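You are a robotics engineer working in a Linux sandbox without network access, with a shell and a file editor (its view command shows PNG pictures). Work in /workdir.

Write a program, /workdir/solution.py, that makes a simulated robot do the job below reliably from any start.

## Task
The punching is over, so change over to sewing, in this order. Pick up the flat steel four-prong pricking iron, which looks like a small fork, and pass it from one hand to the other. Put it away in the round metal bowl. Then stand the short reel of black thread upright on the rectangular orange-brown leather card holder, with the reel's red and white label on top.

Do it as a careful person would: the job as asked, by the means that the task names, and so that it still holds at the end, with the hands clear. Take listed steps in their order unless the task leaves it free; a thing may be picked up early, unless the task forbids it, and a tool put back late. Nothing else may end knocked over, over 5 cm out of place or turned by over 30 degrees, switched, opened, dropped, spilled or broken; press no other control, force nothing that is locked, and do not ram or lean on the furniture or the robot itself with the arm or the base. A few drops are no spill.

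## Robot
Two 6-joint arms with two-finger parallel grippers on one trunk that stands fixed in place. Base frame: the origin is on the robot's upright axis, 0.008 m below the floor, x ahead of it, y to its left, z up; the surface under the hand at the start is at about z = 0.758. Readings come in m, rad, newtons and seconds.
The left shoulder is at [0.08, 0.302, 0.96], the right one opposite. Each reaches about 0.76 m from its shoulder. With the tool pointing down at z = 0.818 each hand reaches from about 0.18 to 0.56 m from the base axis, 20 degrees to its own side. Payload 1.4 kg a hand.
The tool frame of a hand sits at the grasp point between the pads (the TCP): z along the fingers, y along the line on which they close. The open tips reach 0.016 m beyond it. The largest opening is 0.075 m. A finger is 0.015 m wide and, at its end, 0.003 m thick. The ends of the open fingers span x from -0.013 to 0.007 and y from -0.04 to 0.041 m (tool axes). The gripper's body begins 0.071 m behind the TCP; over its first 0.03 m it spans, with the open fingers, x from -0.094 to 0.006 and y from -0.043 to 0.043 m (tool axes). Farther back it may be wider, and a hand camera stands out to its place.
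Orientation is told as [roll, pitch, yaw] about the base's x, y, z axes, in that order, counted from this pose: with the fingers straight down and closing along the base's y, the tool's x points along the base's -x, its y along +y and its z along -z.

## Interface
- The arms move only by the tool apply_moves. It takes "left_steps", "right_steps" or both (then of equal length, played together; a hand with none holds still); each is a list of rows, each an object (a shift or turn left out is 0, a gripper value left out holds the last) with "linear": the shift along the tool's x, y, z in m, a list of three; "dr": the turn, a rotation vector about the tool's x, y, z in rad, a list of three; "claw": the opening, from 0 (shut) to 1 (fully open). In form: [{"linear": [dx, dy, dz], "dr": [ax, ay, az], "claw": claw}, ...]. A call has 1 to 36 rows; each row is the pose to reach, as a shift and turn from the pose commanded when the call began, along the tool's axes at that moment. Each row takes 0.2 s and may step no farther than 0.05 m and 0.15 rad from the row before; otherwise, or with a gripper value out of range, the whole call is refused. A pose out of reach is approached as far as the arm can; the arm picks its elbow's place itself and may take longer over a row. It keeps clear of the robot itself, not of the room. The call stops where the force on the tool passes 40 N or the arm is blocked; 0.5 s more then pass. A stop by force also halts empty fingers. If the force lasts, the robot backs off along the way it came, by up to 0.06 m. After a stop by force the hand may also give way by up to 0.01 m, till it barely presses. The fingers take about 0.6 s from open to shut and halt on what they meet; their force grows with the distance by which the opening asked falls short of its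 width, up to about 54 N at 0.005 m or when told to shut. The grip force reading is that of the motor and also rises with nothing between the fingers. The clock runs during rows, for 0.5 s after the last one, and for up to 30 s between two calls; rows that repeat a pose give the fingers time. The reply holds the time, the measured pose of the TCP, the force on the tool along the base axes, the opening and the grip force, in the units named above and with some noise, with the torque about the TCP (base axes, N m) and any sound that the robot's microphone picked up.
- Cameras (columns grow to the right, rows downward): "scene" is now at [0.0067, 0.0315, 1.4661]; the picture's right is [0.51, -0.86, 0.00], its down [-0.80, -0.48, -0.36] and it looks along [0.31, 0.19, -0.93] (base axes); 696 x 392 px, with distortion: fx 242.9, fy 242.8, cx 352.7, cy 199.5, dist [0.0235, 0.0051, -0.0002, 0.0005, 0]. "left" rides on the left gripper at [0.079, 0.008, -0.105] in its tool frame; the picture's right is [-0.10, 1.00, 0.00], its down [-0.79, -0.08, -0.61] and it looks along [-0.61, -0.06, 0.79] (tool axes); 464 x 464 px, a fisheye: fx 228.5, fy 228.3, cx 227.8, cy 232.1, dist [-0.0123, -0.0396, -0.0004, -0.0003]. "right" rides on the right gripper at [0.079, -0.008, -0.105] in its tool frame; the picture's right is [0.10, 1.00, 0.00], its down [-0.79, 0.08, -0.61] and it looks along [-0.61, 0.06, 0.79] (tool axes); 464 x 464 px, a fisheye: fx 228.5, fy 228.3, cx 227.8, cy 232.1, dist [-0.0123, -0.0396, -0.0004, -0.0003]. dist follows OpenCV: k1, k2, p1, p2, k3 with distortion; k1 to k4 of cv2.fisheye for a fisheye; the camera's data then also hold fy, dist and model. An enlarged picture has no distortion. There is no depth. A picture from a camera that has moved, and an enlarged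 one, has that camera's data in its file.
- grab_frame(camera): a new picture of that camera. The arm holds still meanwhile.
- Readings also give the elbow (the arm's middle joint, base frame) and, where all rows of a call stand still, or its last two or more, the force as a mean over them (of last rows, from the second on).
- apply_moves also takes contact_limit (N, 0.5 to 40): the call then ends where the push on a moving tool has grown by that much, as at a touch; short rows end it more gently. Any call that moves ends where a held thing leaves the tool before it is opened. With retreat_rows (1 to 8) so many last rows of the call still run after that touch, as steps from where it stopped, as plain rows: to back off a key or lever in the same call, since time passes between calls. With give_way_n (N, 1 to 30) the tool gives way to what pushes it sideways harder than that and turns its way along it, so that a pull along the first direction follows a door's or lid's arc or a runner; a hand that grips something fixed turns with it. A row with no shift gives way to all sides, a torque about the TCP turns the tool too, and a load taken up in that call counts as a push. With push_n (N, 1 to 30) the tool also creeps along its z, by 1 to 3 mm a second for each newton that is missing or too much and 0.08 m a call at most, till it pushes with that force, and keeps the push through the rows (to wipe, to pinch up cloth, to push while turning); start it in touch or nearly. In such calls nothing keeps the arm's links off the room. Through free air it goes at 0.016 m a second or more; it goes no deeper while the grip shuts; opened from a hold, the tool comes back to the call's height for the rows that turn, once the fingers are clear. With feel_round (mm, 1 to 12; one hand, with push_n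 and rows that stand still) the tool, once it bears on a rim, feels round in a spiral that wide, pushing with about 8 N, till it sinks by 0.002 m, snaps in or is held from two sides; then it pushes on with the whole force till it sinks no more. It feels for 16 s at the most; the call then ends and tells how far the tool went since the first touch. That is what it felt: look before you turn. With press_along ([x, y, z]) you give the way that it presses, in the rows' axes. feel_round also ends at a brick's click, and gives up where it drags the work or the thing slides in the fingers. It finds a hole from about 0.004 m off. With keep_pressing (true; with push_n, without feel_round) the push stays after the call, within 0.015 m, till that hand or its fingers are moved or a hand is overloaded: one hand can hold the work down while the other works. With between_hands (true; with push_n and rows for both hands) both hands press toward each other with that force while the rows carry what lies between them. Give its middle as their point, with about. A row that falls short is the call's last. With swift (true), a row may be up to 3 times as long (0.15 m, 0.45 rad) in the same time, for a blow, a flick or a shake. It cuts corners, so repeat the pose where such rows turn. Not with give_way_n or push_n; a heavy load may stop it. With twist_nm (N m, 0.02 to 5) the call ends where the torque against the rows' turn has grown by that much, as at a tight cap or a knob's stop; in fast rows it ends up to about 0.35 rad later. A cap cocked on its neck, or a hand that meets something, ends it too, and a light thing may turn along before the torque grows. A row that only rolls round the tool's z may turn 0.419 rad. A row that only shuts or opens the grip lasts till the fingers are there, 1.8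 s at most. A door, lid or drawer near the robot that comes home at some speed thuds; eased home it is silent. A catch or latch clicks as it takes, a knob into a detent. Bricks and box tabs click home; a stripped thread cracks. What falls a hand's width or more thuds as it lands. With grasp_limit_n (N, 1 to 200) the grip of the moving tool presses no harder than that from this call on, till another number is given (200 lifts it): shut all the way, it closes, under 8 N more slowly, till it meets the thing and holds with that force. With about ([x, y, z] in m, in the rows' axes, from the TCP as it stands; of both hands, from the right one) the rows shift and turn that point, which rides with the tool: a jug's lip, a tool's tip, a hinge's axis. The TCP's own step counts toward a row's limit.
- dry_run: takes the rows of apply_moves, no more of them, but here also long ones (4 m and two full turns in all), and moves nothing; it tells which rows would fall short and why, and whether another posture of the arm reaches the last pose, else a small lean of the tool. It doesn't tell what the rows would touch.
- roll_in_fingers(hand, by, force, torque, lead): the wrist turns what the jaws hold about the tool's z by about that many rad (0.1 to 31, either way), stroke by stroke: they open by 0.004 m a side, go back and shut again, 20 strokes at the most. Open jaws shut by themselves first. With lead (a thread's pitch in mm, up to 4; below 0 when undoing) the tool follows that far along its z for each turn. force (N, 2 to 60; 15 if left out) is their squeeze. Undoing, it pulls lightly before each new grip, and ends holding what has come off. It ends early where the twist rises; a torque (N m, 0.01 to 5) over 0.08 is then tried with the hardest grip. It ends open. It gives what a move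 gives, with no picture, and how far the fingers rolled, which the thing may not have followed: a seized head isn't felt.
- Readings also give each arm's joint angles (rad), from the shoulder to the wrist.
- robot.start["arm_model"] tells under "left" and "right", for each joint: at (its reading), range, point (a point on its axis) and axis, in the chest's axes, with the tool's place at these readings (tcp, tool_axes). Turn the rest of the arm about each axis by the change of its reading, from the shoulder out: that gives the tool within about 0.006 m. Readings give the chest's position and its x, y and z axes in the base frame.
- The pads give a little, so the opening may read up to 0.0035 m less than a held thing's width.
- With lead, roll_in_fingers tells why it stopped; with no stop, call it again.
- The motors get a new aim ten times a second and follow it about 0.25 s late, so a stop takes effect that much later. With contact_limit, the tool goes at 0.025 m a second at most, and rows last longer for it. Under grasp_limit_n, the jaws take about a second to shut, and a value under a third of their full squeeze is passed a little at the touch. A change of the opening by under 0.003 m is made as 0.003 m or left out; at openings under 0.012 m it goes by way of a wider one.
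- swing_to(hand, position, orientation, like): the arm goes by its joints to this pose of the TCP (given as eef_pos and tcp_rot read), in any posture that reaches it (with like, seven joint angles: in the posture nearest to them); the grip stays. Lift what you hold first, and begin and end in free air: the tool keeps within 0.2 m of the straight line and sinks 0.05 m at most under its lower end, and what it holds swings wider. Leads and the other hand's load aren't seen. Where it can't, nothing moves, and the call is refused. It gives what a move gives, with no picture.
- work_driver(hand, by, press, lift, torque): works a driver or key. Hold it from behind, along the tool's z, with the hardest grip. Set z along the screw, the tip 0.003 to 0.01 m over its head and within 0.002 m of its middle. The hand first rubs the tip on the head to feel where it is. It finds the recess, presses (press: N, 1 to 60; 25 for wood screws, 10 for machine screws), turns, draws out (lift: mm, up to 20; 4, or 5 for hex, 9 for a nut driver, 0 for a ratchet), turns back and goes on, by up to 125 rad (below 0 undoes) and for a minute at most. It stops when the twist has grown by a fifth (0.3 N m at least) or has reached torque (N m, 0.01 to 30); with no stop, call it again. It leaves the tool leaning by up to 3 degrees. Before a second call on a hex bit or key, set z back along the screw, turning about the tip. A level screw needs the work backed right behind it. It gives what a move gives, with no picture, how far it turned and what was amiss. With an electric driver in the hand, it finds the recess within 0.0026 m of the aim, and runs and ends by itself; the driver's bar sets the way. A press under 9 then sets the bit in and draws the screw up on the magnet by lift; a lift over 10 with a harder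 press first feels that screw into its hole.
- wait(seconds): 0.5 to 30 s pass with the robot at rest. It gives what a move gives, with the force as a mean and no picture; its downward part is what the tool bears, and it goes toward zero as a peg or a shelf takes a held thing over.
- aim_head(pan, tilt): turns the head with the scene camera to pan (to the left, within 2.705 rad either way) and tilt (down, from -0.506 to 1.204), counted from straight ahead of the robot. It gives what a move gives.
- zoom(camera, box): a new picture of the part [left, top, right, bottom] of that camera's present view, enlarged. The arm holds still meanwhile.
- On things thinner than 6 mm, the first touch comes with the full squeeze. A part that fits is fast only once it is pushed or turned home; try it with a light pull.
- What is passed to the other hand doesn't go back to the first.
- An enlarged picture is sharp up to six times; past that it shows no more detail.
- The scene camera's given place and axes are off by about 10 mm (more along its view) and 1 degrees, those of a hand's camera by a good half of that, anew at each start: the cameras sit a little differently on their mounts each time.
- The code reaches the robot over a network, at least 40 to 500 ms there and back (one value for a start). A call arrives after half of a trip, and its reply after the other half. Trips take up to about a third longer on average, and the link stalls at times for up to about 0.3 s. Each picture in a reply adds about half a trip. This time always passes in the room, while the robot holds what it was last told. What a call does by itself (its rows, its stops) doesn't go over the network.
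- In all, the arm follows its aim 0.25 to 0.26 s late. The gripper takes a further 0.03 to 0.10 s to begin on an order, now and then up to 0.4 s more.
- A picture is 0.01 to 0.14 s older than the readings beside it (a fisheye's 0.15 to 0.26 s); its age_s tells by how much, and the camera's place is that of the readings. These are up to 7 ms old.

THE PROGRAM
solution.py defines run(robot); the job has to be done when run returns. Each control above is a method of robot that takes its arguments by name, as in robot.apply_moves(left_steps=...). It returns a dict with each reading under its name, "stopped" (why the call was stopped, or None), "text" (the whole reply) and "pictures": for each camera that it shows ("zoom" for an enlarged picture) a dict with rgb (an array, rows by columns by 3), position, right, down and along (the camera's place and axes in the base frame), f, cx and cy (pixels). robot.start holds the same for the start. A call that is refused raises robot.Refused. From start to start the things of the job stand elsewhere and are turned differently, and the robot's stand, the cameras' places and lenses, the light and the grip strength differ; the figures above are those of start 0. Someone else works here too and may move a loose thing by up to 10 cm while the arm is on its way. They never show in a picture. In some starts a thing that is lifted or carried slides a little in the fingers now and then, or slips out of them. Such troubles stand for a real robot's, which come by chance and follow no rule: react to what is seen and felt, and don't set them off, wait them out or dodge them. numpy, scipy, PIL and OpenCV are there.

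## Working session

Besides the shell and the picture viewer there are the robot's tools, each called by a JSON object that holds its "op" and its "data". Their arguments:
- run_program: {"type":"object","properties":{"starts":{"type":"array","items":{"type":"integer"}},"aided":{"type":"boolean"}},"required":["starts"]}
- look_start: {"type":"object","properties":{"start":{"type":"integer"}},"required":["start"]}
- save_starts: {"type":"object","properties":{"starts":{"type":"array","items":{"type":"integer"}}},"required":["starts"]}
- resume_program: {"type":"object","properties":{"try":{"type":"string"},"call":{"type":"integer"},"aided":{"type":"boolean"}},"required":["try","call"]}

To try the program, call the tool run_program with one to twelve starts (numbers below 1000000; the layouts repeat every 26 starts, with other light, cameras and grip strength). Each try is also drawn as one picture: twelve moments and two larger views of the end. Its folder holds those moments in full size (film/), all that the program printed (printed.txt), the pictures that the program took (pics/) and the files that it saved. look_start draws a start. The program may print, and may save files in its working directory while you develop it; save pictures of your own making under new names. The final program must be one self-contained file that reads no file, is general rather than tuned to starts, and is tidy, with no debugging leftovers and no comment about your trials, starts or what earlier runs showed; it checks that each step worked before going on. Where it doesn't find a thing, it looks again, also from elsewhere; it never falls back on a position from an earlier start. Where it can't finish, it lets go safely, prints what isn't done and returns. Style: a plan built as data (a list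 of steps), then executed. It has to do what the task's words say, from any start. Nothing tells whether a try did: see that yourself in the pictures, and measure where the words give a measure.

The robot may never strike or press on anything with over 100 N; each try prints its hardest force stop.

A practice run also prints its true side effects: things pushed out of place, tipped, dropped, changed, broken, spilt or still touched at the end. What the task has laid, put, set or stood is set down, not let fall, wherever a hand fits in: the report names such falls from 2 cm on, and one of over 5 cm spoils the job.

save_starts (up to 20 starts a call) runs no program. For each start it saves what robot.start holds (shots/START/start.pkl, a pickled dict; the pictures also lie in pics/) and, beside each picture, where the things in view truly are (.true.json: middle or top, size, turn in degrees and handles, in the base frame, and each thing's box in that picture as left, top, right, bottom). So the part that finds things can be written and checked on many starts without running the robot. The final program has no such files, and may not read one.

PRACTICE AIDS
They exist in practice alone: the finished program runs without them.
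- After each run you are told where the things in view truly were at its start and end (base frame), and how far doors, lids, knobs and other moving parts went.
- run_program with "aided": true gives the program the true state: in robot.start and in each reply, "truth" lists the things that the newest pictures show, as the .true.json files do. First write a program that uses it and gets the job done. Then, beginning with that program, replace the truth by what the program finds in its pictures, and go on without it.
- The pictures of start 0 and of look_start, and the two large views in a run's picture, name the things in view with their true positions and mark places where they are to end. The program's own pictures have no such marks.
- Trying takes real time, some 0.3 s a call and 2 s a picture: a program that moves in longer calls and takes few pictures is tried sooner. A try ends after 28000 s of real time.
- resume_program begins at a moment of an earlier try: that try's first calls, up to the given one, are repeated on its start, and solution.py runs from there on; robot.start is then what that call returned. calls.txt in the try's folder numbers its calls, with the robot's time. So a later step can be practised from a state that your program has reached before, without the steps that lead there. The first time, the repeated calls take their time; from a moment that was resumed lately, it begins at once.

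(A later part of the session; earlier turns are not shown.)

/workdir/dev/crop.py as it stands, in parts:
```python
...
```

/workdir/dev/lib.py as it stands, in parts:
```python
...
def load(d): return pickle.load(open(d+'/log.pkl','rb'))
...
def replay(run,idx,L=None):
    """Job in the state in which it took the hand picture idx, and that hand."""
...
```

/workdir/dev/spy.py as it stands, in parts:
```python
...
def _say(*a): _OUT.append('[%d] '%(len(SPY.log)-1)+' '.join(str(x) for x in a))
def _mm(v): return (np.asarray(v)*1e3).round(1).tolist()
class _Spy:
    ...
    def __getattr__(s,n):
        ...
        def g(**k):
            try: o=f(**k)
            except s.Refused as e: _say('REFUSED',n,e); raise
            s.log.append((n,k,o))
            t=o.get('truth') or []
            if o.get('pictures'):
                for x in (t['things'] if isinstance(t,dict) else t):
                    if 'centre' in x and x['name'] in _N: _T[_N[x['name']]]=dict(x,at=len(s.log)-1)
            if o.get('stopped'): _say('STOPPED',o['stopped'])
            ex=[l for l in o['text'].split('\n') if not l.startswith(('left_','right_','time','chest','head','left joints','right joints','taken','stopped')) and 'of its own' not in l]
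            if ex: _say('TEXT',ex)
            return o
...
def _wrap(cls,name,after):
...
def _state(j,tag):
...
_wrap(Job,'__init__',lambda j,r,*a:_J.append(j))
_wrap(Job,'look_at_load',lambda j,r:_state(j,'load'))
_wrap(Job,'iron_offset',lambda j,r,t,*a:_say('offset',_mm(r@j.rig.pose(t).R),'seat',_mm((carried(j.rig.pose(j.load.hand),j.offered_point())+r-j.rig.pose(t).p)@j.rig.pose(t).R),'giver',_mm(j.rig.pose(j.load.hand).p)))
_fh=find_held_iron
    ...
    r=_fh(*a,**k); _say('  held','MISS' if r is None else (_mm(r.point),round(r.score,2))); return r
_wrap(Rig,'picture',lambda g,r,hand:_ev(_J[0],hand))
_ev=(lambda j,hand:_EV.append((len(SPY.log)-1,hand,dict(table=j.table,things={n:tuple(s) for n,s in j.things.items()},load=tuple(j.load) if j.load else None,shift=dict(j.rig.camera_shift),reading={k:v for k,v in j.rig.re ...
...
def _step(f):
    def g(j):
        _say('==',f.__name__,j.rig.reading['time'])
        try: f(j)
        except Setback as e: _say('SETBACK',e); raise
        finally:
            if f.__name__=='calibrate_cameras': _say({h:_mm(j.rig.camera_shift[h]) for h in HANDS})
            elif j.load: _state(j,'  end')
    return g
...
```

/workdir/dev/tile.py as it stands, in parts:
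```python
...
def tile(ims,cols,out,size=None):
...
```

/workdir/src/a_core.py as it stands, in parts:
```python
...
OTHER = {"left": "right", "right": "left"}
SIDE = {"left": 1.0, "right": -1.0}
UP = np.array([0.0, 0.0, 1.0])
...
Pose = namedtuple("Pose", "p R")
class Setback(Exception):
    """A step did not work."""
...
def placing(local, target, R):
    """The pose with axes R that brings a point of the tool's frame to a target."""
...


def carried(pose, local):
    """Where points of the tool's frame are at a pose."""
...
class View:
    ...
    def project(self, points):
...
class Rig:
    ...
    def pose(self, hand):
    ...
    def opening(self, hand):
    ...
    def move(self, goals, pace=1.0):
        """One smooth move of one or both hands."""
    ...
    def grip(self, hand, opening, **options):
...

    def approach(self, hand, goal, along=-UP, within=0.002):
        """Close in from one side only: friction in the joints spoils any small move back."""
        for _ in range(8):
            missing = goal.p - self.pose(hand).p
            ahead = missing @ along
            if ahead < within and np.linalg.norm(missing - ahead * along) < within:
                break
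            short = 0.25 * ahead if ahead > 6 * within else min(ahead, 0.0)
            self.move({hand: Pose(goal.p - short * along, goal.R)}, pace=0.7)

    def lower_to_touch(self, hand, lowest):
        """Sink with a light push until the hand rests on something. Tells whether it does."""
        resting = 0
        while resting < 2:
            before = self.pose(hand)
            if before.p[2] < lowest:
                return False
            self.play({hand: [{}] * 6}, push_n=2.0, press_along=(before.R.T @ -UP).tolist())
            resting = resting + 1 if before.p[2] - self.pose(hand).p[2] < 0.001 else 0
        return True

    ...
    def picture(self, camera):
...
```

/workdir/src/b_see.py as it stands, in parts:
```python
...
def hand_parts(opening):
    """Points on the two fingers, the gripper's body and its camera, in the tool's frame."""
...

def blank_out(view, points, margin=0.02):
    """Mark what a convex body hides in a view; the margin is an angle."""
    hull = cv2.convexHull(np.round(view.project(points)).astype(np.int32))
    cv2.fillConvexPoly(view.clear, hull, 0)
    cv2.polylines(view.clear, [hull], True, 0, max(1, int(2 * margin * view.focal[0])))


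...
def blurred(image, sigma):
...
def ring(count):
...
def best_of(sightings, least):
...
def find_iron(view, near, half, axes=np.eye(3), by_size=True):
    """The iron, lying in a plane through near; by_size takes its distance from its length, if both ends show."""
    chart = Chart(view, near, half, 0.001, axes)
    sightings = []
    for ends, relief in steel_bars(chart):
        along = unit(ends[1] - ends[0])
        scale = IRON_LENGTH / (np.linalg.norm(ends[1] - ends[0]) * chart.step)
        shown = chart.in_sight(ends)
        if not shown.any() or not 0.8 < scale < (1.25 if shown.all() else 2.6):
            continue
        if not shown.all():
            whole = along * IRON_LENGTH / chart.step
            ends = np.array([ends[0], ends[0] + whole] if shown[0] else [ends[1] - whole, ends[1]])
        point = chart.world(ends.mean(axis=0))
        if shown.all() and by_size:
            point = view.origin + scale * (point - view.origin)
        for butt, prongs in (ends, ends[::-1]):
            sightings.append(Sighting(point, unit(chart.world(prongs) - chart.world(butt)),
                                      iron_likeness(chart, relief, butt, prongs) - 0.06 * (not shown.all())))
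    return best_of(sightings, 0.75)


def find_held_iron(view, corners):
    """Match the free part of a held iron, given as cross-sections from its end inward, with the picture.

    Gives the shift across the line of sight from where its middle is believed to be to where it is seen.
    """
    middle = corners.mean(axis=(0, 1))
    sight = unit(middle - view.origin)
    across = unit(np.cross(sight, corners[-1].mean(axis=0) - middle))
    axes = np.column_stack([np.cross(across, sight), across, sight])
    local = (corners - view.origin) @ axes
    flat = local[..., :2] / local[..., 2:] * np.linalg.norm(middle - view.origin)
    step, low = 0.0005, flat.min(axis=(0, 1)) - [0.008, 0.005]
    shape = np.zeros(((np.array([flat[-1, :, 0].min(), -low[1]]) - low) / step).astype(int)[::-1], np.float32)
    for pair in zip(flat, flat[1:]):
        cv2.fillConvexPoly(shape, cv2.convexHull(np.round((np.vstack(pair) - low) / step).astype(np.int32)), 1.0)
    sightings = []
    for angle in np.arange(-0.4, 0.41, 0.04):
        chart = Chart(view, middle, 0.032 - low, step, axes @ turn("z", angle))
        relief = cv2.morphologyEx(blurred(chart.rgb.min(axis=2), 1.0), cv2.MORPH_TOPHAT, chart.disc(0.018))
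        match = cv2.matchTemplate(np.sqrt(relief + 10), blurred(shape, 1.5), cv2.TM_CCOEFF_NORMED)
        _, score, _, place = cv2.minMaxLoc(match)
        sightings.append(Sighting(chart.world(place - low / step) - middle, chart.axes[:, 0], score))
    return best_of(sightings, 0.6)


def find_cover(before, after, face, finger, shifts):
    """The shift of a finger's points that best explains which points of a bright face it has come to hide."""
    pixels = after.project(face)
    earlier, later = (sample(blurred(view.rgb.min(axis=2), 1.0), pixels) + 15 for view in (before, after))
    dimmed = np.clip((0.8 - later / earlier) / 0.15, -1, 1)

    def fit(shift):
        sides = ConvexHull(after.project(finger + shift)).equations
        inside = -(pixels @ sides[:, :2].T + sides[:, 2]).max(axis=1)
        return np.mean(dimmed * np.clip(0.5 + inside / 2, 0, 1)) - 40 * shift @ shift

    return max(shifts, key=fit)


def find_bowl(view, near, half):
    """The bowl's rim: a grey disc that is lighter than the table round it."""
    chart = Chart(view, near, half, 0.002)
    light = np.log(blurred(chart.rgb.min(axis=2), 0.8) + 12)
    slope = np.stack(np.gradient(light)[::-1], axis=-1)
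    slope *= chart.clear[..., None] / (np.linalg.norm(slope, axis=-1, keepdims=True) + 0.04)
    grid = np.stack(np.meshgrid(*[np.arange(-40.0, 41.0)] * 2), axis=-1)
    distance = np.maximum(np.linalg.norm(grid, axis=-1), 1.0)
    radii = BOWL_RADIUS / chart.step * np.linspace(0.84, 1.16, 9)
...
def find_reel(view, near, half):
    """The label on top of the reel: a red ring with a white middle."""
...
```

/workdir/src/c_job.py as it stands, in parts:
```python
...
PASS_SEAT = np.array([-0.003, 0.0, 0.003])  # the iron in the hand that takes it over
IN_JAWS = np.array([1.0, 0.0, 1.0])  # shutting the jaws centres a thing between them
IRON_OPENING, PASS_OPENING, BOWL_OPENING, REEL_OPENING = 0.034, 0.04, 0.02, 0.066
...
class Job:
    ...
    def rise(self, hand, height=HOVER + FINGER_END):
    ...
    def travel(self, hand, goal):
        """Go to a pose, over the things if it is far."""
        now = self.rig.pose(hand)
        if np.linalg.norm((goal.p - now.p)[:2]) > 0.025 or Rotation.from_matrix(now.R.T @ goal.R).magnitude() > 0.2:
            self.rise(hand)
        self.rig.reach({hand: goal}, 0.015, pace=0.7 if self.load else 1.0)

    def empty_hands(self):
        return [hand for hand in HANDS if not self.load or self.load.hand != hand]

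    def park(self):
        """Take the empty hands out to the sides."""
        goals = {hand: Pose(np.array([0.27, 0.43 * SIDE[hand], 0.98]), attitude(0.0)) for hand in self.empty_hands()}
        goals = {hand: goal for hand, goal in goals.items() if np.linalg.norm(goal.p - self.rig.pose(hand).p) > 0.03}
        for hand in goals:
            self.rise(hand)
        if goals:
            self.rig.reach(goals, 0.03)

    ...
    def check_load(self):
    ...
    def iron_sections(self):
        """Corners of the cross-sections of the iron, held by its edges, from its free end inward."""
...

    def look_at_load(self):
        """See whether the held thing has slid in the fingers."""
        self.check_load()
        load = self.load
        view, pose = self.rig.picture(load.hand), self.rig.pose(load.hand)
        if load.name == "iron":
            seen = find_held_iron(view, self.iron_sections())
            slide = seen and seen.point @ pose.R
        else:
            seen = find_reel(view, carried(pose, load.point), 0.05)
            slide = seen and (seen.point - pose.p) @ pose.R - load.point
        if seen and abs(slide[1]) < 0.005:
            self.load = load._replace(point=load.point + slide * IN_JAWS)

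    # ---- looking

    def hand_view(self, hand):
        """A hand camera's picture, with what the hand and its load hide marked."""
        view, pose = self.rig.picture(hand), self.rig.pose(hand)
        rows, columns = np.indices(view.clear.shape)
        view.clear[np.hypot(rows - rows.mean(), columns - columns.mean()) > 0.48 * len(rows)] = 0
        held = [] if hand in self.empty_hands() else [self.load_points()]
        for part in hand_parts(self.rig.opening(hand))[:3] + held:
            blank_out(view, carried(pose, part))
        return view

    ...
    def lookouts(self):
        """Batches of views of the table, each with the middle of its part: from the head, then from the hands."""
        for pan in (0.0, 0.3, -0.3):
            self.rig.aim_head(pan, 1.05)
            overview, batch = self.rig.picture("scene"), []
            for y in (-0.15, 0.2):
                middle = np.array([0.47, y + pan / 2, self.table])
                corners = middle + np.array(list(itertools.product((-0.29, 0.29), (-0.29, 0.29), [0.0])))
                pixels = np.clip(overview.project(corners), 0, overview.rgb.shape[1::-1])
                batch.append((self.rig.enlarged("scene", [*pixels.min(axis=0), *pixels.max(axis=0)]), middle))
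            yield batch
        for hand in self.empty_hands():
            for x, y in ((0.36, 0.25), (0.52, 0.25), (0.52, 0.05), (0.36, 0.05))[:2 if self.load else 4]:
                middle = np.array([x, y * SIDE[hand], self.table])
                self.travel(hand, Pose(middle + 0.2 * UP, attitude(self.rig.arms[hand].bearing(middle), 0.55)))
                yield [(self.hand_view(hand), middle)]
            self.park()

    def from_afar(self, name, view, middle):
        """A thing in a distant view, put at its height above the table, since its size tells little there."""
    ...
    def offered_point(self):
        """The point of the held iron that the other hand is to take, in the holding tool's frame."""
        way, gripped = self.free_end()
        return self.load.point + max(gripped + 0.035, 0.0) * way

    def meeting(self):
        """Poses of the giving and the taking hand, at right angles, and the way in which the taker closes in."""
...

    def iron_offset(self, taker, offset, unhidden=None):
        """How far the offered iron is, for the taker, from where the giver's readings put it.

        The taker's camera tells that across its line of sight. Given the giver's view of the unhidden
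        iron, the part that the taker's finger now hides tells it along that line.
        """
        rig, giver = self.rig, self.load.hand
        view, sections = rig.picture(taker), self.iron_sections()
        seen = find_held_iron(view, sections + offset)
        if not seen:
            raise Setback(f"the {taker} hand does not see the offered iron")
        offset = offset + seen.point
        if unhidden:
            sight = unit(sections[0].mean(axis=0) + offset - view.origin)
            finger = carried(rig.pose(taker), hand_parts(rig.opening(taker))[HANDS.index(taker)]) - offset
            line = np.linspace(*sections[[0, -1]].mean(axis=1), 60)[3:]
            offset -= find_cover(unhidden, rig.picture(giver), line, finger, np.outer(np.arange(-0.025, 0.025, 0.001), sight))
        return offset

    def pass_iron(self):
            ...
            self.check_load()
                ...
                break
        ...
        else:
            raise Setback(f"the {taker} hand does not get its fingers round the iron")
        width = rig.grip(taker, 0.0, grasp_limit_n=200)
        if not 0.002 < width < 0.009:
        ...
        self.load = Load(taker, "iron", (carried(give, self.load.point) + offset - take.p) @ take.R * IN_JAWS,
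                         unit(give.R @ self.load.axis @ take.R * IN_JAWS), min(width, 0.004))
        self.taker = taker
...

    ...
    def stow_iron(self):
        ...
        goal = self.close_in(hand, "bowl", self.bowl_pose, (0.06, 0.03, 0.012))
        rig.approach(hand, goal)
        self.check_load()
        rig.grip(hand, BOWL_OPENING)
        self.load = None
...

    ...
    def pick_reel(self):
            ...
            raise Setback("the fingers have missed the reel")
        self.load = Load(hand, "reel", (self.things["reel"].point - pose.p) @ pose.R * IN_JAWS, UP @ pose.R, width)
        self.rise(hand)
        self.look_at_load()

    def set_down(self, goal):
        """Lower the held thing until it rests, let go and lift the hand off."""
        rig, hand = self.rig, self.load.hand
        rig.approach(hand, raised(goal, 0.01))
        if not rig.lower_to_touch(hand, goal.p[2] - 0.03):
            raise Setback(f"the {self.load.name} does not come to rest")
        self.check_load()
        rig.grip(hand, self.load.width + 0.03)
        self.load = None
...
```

View /workdir/dev/v.png

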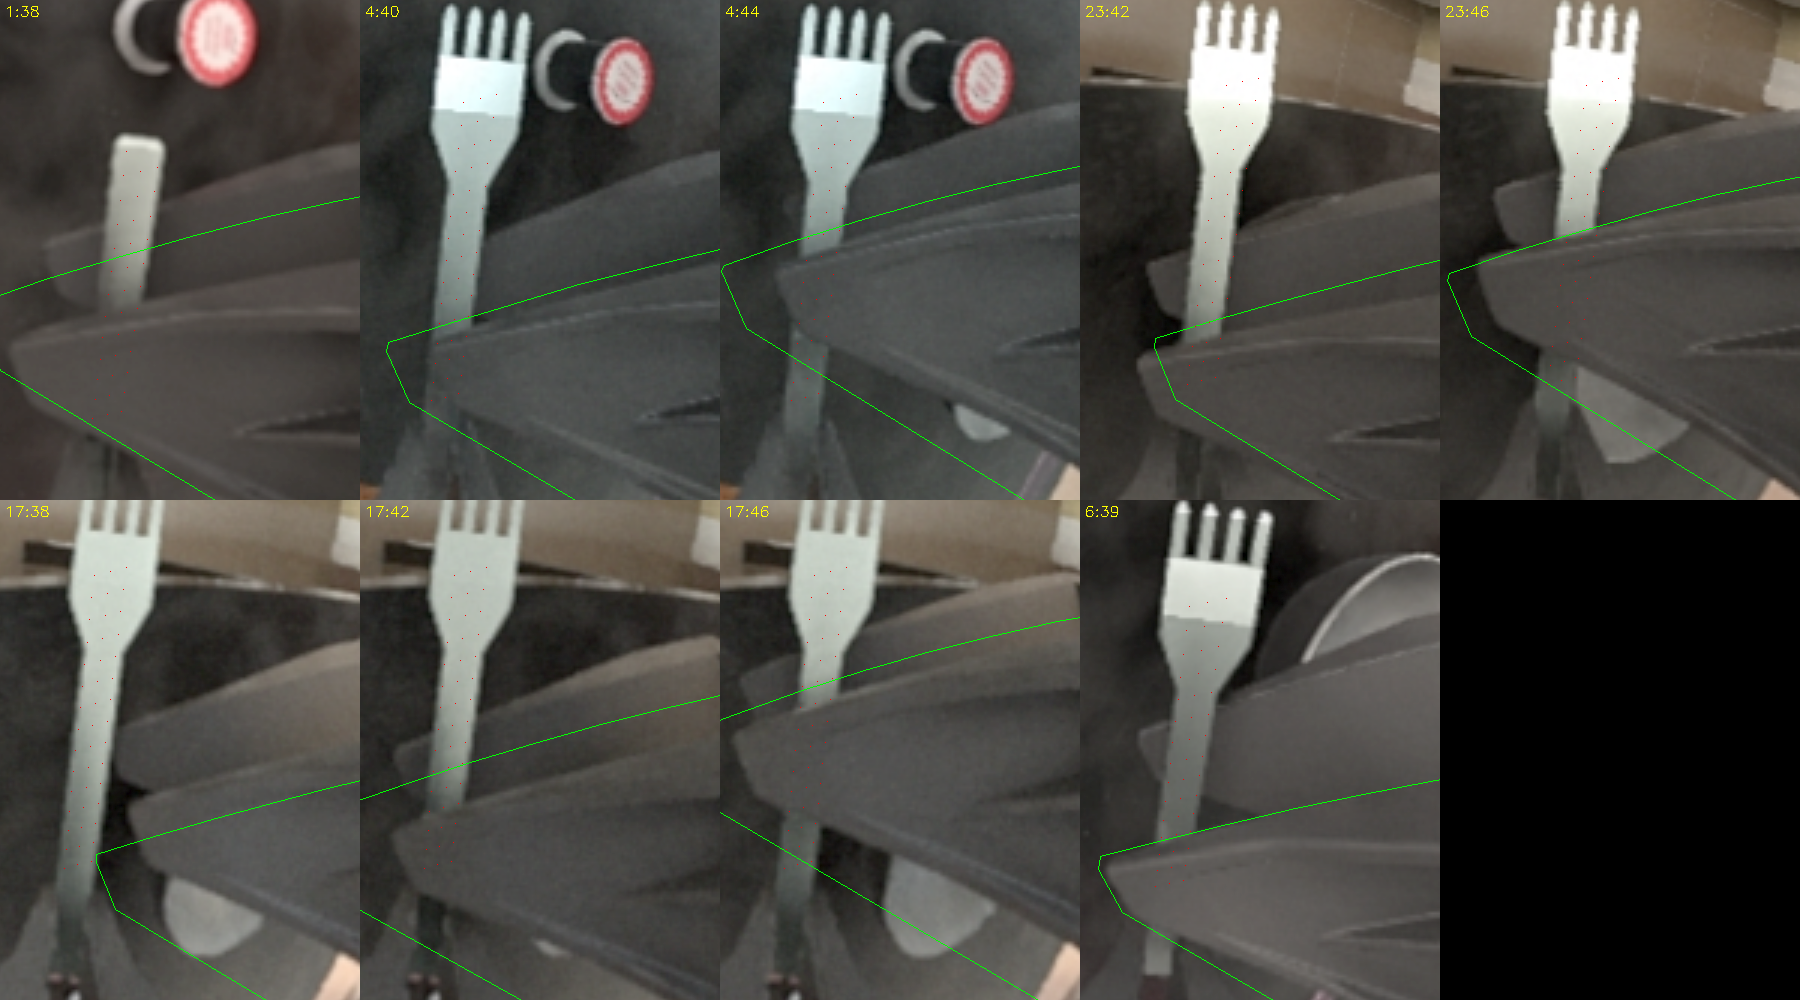

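```bash
cd /workdir && grep -E "offset|load|SETB" runs/009_start14/trace.txt | cut -c1-100 | head -9; cat > dev/x.py <<'EOF'
exec(open('/workdir/dev/lib.py').read())
ims=[]
for st,(u,*ii) in {1:(30,38),4:(32,40,44),23:(34,42,46),17:(30,38,42),6:(31,39),14:(None,)}.items():
  if u is None: continue
  run=f'runs/009_start{st}'; L=load(run); b=L[u][2]['pictures']['right']['rgb'].astype(np.float32)
  for i in ii:
    a=L[i][2]['pictures']['right']['rgb'].astype(np.float32)
    d=np.log(blurred(a,1)+10)-np.log(blurred(b,1)+10); print(st,i,np.median(d[100:250,60:200]),d[100:250,60:200].std())
    ims.append(np.vstack([cv2.resize(x[50:250,190:340,::-1].clip(0,255).astype(np.uint8),None,fx=1.55,fy=1.55) for x in (b,a,128+d*200)]))
tile(ims,8,'dev/v.png')
EOF
python dev/x.py
```

```text
[27] load w [0.0749, 0.0057] (believe, [454.2, -147.6, 825.0], -160, 0, local, [30.1, 0.0, 13.0]) (t
[31] load w [0.0399, 0.0057] (believe, [340.5, -2.0, 831.0], 180, -1, local, [30.1, 0.0, 13.0]) (tru
[33] offset [-12.1, -11.6, -2.8] seat [17.1, -10.9, 79.1] giver [370.4, -10.3, 841.5]
[36] offset [-13.0, -10.3, -3.2] seat [13.9, 2.3, 38.1] giver [370.4, -10.2, 841.5]
[46] offset [-9.9, -10.8, -1.5] seat [8.6, -0.4, 22.7] giver [371.6, -26.7, 829.9]
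[50] offset [-9.3, -11.4, -1.3] seat [8.7, -1.1, 21.7] giver [369.5, -43.0, 819.3]
[54] offset [12.0, -12.8, 8.4] seat [29.9, -2.5, 31.0] giver [368.8, -58.3, 807.8]
[62] SETBACK the left hand does not get its fingers round the iron
[80] load w [0.0399, 0.0057] (believe, [339.8, 1.5, 834.1], 180, -1, local, [30.1, 0.0, 13.0]) (true
1 38 -0.07269597 0.044831157
4 40 0.041080594 0.07097576
4 44 0.028275251 0.0774871
23 42 -0.040668964 0.043208763
23 46 -0.07454324 0.0527447
17 38 0.07542682 0.046899486
17 42 -0.090384126 0.05336629
6 39 0.00029420853 0.037524592
```

View /workdir/dev/v.png

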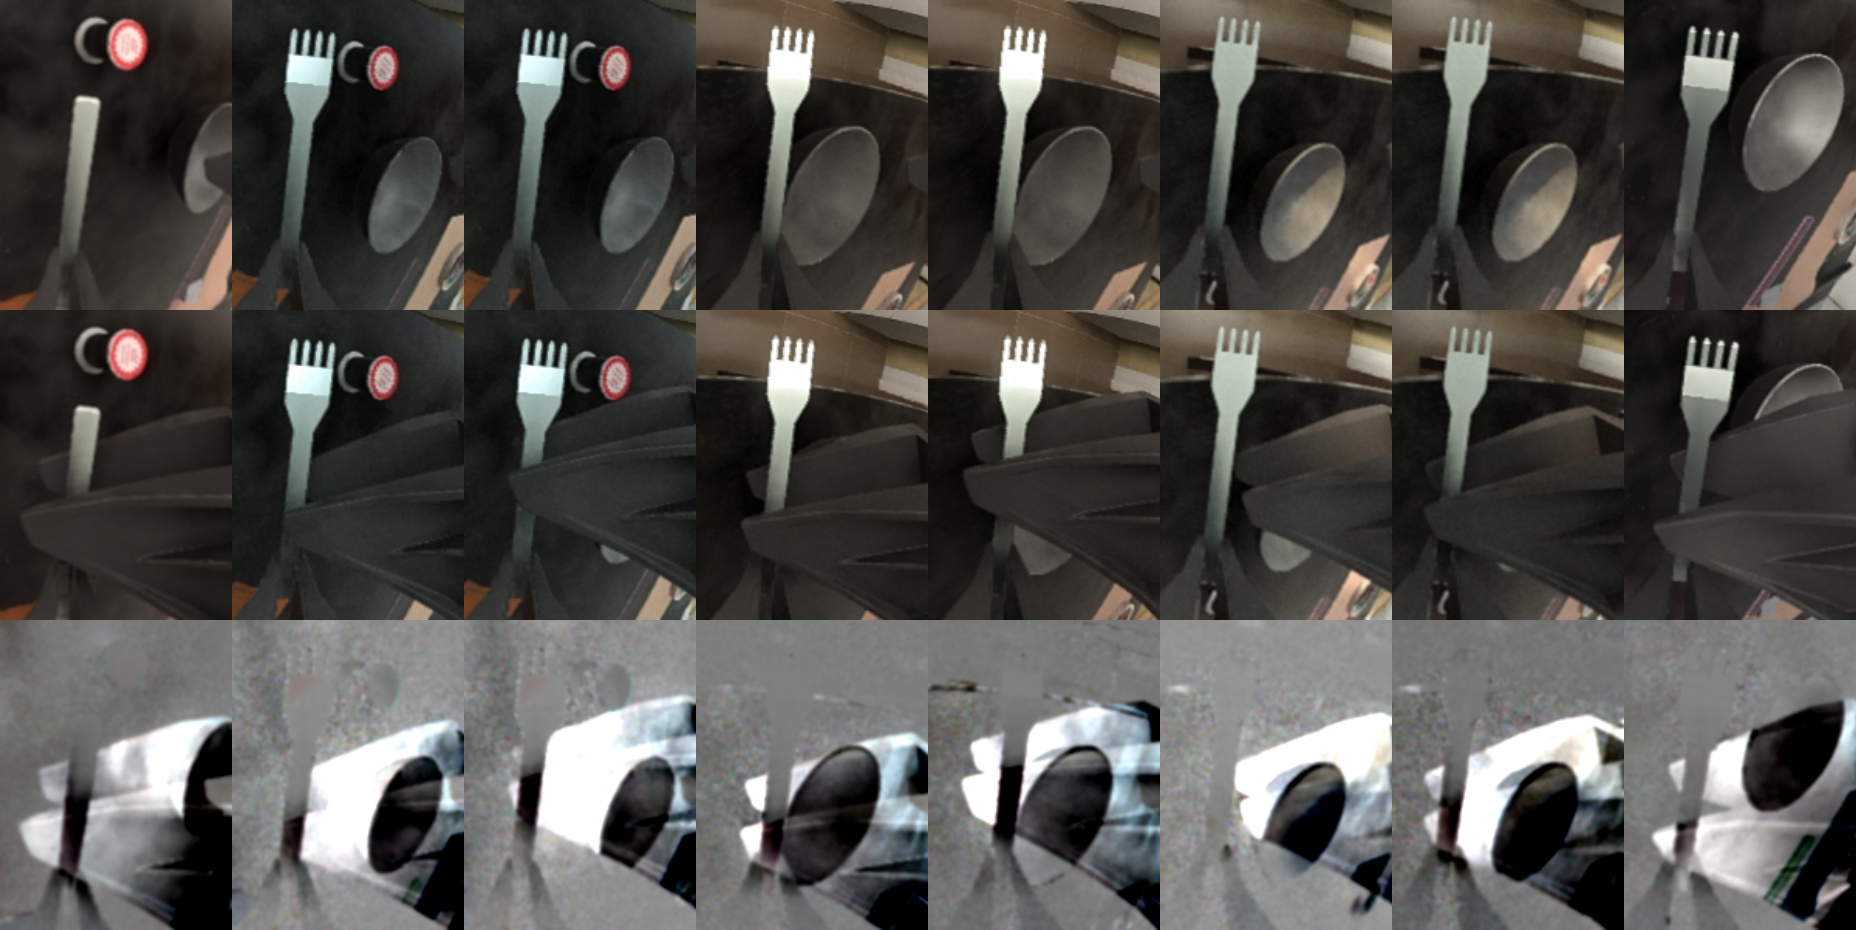

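```bash
cd /workdir && python - <<'EOF'
s=open('src/b_see.py').read()
a=s.index('def find_cover('); b=s.index('def find_bowl(')
s=s[:a]+'''def find_fingers(before, after, fingers, iron, plane):
    """How far, within a plane, two fingers that have come into view are from their believed points.

    The first finger passes in front of the iron, which is given as cross-sections, the second behind it.
    """
    earlier, later = (np.log(blurred(view.rgb.mean(axis=2), 1.0) + 10) for view in (before, after))
    change = later - earlier - np.median((later - earlier)[after.clear > 0])
    tips = np.mean([finger[0] for finger in fingers], axis=0)
    window = silhouette(after, tips + 0.04 * ring(16) @ plane) & (after.clear > 0)
    grey = np.median(later[silhouette(after, fingers[0]) & (after.clear > 0)])
    as_finger = np.exp(-0.5 * ((later - grey) / 0.25) ** 2) / 0.25
    as_before = 0.85 * np.exp(-0.5 * (change / 0.07) ** 2) / 0.07 + 0.4
    evidence = window * np.clip(np.log(as_finger / as_before + 1e-6), -1.5, 1.5)
    open_sight = ~np.any([silhouette(after, np.vstack(pair)) for pair in zip(iron, iron[1:])], axis=0)

    def fit(shift):
        near, far = (silhouette(after, finger + shift) for finger in fingers)
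        return evidence[near | far & open_sight].sum() - 1e5 * shift @ shift

    best = np.zeros(3)
    for steps in (np.arange(-0.024, 0.025, 0.003), np.arange(-0.003, 0.0031, 0.001)):
        best = max(best + np.array(list(itertools.product(steps, steps))) @ plane, key=fit)
    return best


'''+s[b:]
s=s.replace('''def blank_out(view, points, margin=0.02):
    """Mark what a convex body hides in a view; the margin is an angle."""
    hull = cv2.convexHull(np.round(view.project(points)).astype(np.int32))
    cv2.fillConvexPoly(view.clear, hull, 0)
    cv2.polylines(view.clear, [hull], True, 0, max(1, int(2 * margin * view.focal[0])))
''','''def silhouette(view, points, margin=0.0):
    """The pixels that a convex body covers in a view; the margin is an angle."""
    hull = cv2.convexHull(np.round(view.project(points)).astype(np.int32))
    mask = cv2.fillConvexPoly(np.zeros_like(view.clear), hull, 1)
    return cv2.polylines(mask, [hull], True, 1, max(1, int(2 * margin * view.focal[0]))) > 0
''')
open('src/b_see.py','w').write(s)
s=open('src/c_job.py').read()
s=s.replace("            blank_out(view, carried(pose, part))","            view.clear[silhouette(view, carried(pose, part), 0.02)] = 0")
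open('src/c_job.py','w').write(s)
EOF
cat > dev/x.py <<'EOF'
exec(open('/workdir/dev/lib.py').read())
ims=[]
for st,(u,*ii) in {'009_start1':(30,31,34,38),'009_start4':(32,33,36,40,44),'009_start23':(34,35,38,42,46),'009_start17':(30,31,34,38,42,46),'009_start6':(31,32,35,39),'009_start14':(32,33,36,46),'008_start1':(28,29,33),'008_start2':(28,29,34,38)}.items():
  run=f'runs/{st}'; L=load(run); j,h=replay(run,u,L); before=j.rig.picture(h); offset=np.zeros(3)
  for i in ii:
    j,h=replay(run,i,L); v=j.hand_view(h); take=j.rig.pose('left'); give=j.rig.pose('right')
    if h=='left':
        r=find_held_iron(v,j.iron_sections()+offset); offset=offset+r.point; continue
    t=time.time()
    fing=[carried(take,p)-offset for p in hand_parts(j.rig.opening('left'))[:2]]
    sh=find_fingers(before,v,fing,j.iron_sections(),take.R.T[[0,2]])
    print(st,i,'prior',offset@take.R*1e3,'fit',(offset-sh)@take.R*1e3,'seat',(carried(give,j.offered_point())+offset-sh-take.p)@take.R*1e3,round(time.time()-t,2))
    im=cv2.resize(v.rgb[...,::-1],None,fx=2,fy=2); im=(255*(im/255)**.7).astype(np.uint8)
    for f in fing: hull=cv2.convexHull((v.project(f+sh)*2+.5).round().astype(np.int32)); cv2.polylines(im,[hull],True,(0,255,0),1)
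    cv2.putText(im,f'{st}:{i}',(404,156),0,.5,(0,255,255)); ims.append(im[140:480,400:760])
tile(ims,5,'dev/v.png')
EOF
python dev/x.py
```

```text
009_start1 38 prior [  2.2 -15.4  -0.8] fit [  6.2 -15.4  -2.8] seat [0.2 0.4 0.8] 0.08
009_start4 40 prior [ 1.1 -7.5  0.2] fit [ 2.1 -7.5  6.2] seat [ 7.4 -1.4 11. ] 0.07
009_start4 44 prior [ 1.  -7.5  0.2] fit [ 3.  -7.5  3.2] seat [-5.  -0.4 11.1] 0.07
009_start23 42 prior [ 1.4 -4.4  0. ] fit [ 1.4 -4.4 -3. ] seat [10.6  0.5  1.5] 0.07
009_start23 46 prior [ 1.3 -4.4  0. ] fit [ 2.3 -4.4 -4. ] seat [-6.3  0.8  4.1] 0.07
009_start17 38 prior [-6.6 10.3 -1.1] fit [-2.6 10.3 12.9] seat [11.  -2.3 20.1] 0.07
009_start17 42 prior [-6.6 10.3 -1.1] fit [-1.6 10.3 13.9] seat [9.8 1.2 4.8] 0.07
009_start17 46 prior [-6.7 10.2 -1.1] fit [-2.7 10.2 13.9] seat [-7.8  0.   8.1] 0.07
009_start6 39 prior [-2.7 -4.3 -0.9] fit [ 3.3 -4.3  0.1] seat [ 6.7 -0.2  4.5] 0.07
009_start14 46 prior [ -8.1 -10.4  -1.9] fit [-11.1 -10.4   5.1] seat [ 7.4 -0.  29.4] 0.07
008_start1 33 prior [ -0.7 -11.4  -1.1] fit [  6.3 -11.4   0.9] seat [ 15.9 -13.8  41.4] 0.07
008_start2 34 prior [ 2.1 -5.5  0.1] fit [14.1 -5.5  3.1] seat [20.5 -9.2 43. ] 0.07
008_start2 38 prior [ 2.  -5.5  0.1] fit [13.  -5.5  6.1] seat [ 4.1 -7.3 11.5] 0.07
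```

View /workdir/dev/v.png

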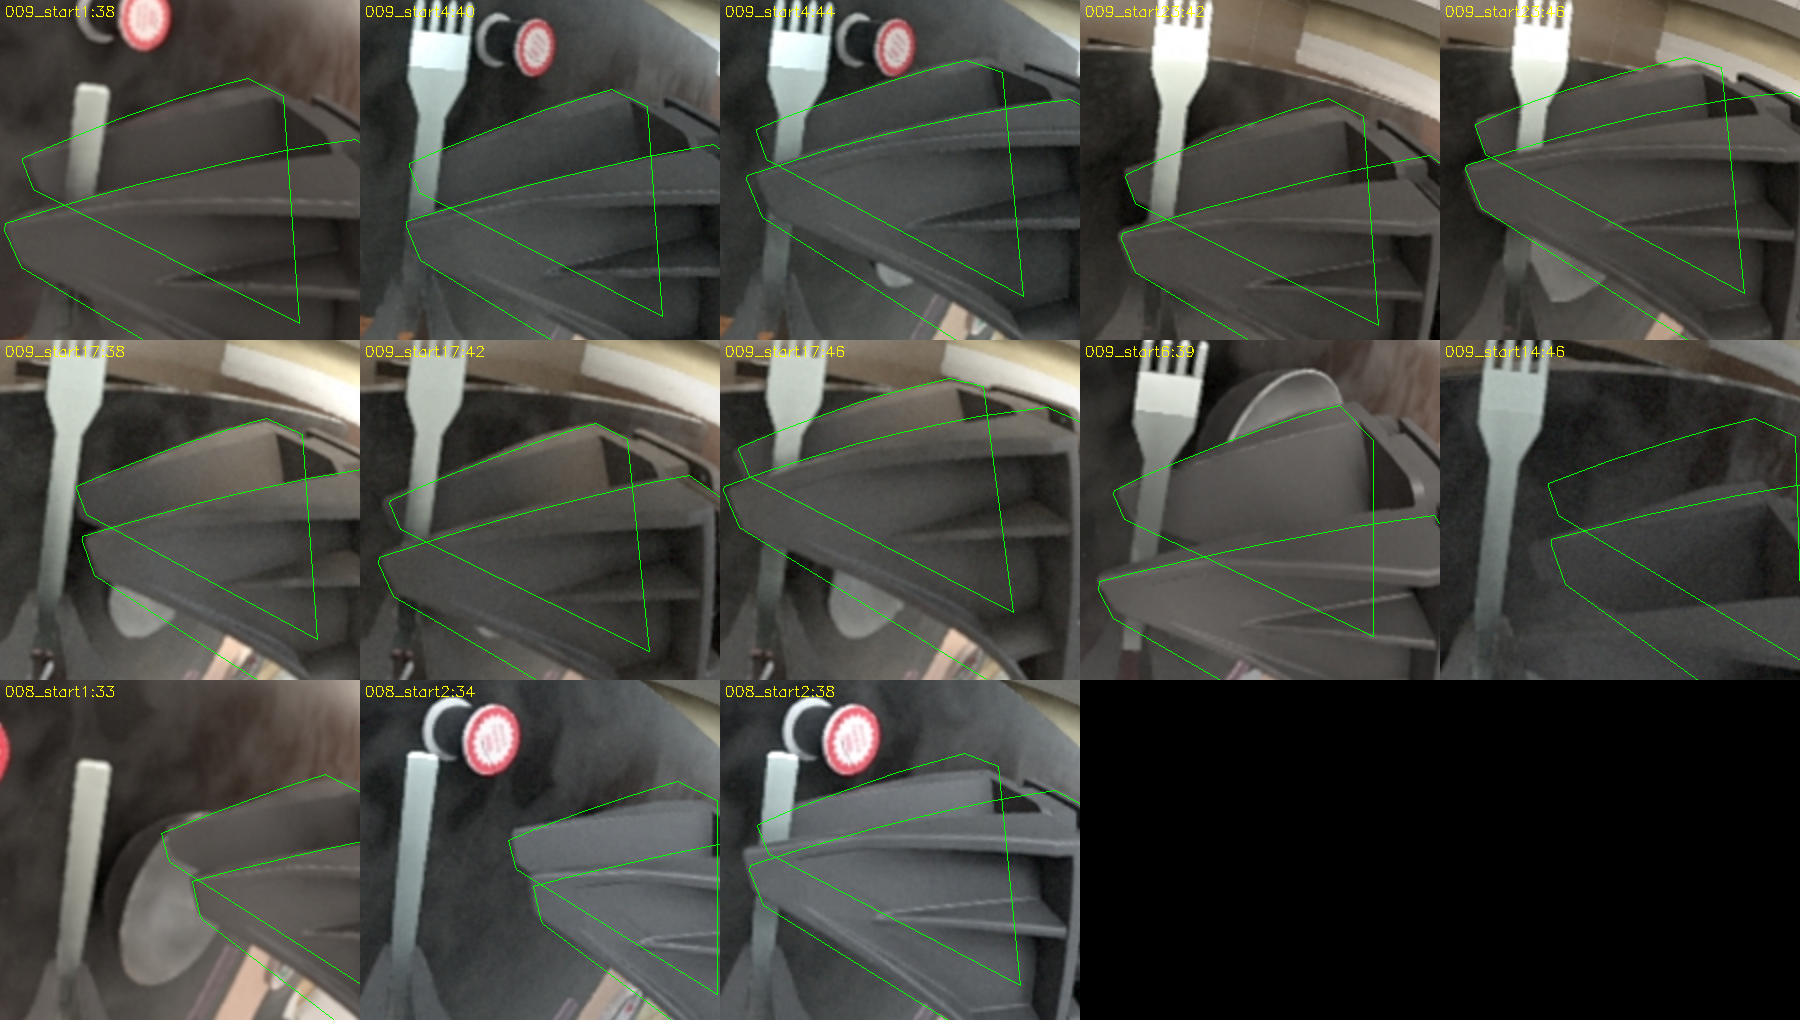

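```bash
cd /workdir && python - <<'EOF'
s=open('src/c_job.py').read()
a=s.index('    def look_at_load('); b=s.index('    # ---- looking')
s=s[:a]+s[b:]
a=s.index('    def iron_offset('); b=s.index('        width = rig.grip(taker, 0.0')
s=s[:a]+'''    def straddle(self, taker, R, inward):
        """Bring the taker's open fingers round the offered iron, guided by the cameras of both hands.

        Gives how far the iron is, for the taker, from where the giver's readings put it.
        """
        rig, giver = self.rig, self.load.hand
        give, iron, empty = rig.pose(giver), self.iron_sections(), rig.picture(giver)
        target, offset = carried(give, self.offered_point()), np.zeros(3)
        for stage, gap in enumerate((0.035, 0.0, 0.0, 0.0, 0.0)):
            if stage < 2:
                seen = find_held_iron(rig.picture(taker), iron + offset, 0.012 if stage else 0.032)
                if not seen and not stage:
                    raise Setback(f"the {taker} hand does not see the offered iron")
                offset += seen.point if seen else 0.0
            if stage > 0:
                fingers = [carried(rig.pose(taker), part) - offset for part in hand_parts(rig.opening(taker))[:2]]
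                offset -= find_fingers(empty, self.hand_view(giver), fingers[::int(SIDE[taker])], iron, R.T[[0, 2]])
            if stage > 1 and np.linalg.norm(target + offset - carried(rig.pose(taker), PASS_SEAT)) < 0.002 * stage:
                return offset
            rig.approach(taker, placing(PASS_SEAT, target + offset - gap * inward, R), inward)
            self.check_load()
            if np.linalg.norm(rig.pose(giver).p - give.p) > 0.005:
                raise Setback("the hands have brushed each other")
        raise Setback(f"the {taker} hand does not get its fingers round the iron")

    def pass_iron(self):
        if self.taker:
            return
        rig, giver, taker = self.rig, self.load.hand, OTHER[self.load.hand]
        give, take, inward = self.meeting()
        rig.grip(taker, PASS_OPENING)
        self.travel(giver, give)
        self.travel(taker, Pose(take.p - 0.09 * inward, take.R))
        self.look_at_iron()
        offset = self.straddle(taker, take.R, inward)
'''+s[b:]
s=s.replace('''        self.park()
        self.look_at_load()
''','''        self.park()
        self.check_load()
''')
s=s.replace('''width)
        self.rise(hand)
        self.look_at_load()

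    def offered_point''','''width)
        self.rise(hand)
        self.look_at_iron()

    def look_at_iron(self):
        """See how far the iron has slid along the fingers that pinch its edges."""
        self.check_load()
        load = self.load
        seen = find_held_iron(self.rig.picture(load.hand), self.iron_sections(), 0.02)
        if seen:
            slide = seen.point @ self.rig.pose(load.hand).R @ load.axis
            self.load = load._replace(point=load.point + slide * load.axis)

    def offered_point''')
s=s.replace('''UP @ pose.R, width)
        self.rise(hand)
        self.look_at_load()
''','''UP @ pose.R, width)
        self.rise(hand)
        self.look_at_reel()

    def look_at_reel(self):
        """See where the reel's label is in the fingers."""
        self.check_load()
        load, pose = self.load, self.rig.pose(self.load.hand)
        seen = find_reel(self.rig.picture(load.hand), carried(pose, load.point), 0.05)
        if seen:
            self.load = load._replace(point=(seen.point - pose.p) @ pose.R * IN_JAWS)
''')
s=s.replace("gripped + 0.035","gripped + 0.04").replace("min(width, 0.004))","width)")
s=s.replace('''        rig.approach(hand, goal)
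        self.check_load()
        rig.grip(hand, BOWL_OPENING)''','''        rig.move({hand: goal}, pace=0.5)
        self.check_load()
        self.hand_view(hand)
        rig.grip(hand, BOWL_OPENING)''')
open('src/c_job.py','w').write(s)
s=open('src/b_see.py').read()
s=s.replace("def find_held_iron(view, corners):","def find_held_iron(view, corners, within):").replace("0.032 - low","within - low").replace("return best_of(sightings, 0.6)\n\n\ndef find_fingers","return best_of(sightings, 0.75)\n\n\ndef find_fingers")
open('src/b_see.py','w').write(s)
s=open('src/a_core.py').read()
a=s.index('    def approach('); b=s.index('    def lower_to_touch')
s=s[:a]+'''    def approach(self, hand, goal, along=-UP, within=0.002):
        """Close in from one side only: friction in the joints spoils any small move back."""
        asked = self.pose(hand).p
        for _ in range(8):
            missing = goal.p - self.pose(hand).p
            ahead = missing @ along
            if ahead < within and np.linalg.norm(missing - ahead * along) < within:
                break
            if (asked - self.pose(hand).p) @ along > 0.03:
                raise Setback(f"something holds the {hand} hand back")
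            short = 0.25 * ahead if ahead > 6 * within else min(ahead, 0.0)
            asked = asked + missing - short * along
            self.move({hand: Pose(goal.p - short * along, goal.R)}, pace=0.7)

'''+s[b:]
open('src/a_core.py','w').write(s)
s=open('dev/spy.py').read()
s=s.replace("_wrap(Job,'look_at_load',lambda j,r:_state(j,'load'))","_wrap(Job,'look_at_iron',lambda j,r:_state(j,'load'));_wrap(Job,'look_at_reel',lambda j,r:_state(j,'load'))")
s=s.replace("'iron_offset'","'straddle'")
s=s.replace("_wrap(Rig,'picture'",'''_ff=find_fingers
def find_fingers(*a,**k):
    r=_ff(*a,**k); _say('  fingers',_mm(a[4]@r)); return r
_wrap(Rig,'picture\'''')
s=s.replace("'taken','stopped')","'taken','stopped','stops so')").replace("elif j.load: _state(j,'  end')","elif j.load and f.__name__=='pass_iron': _state(j,'  end')")
open('dev/spy.py','w').write(s)
EOF
cat src/*.py dev/spy.py > solution.py; python dev/crop.py 4 120 80 340 300 2 009_start1:84,91 009_start23:101,109
```

```text
(no output)
```

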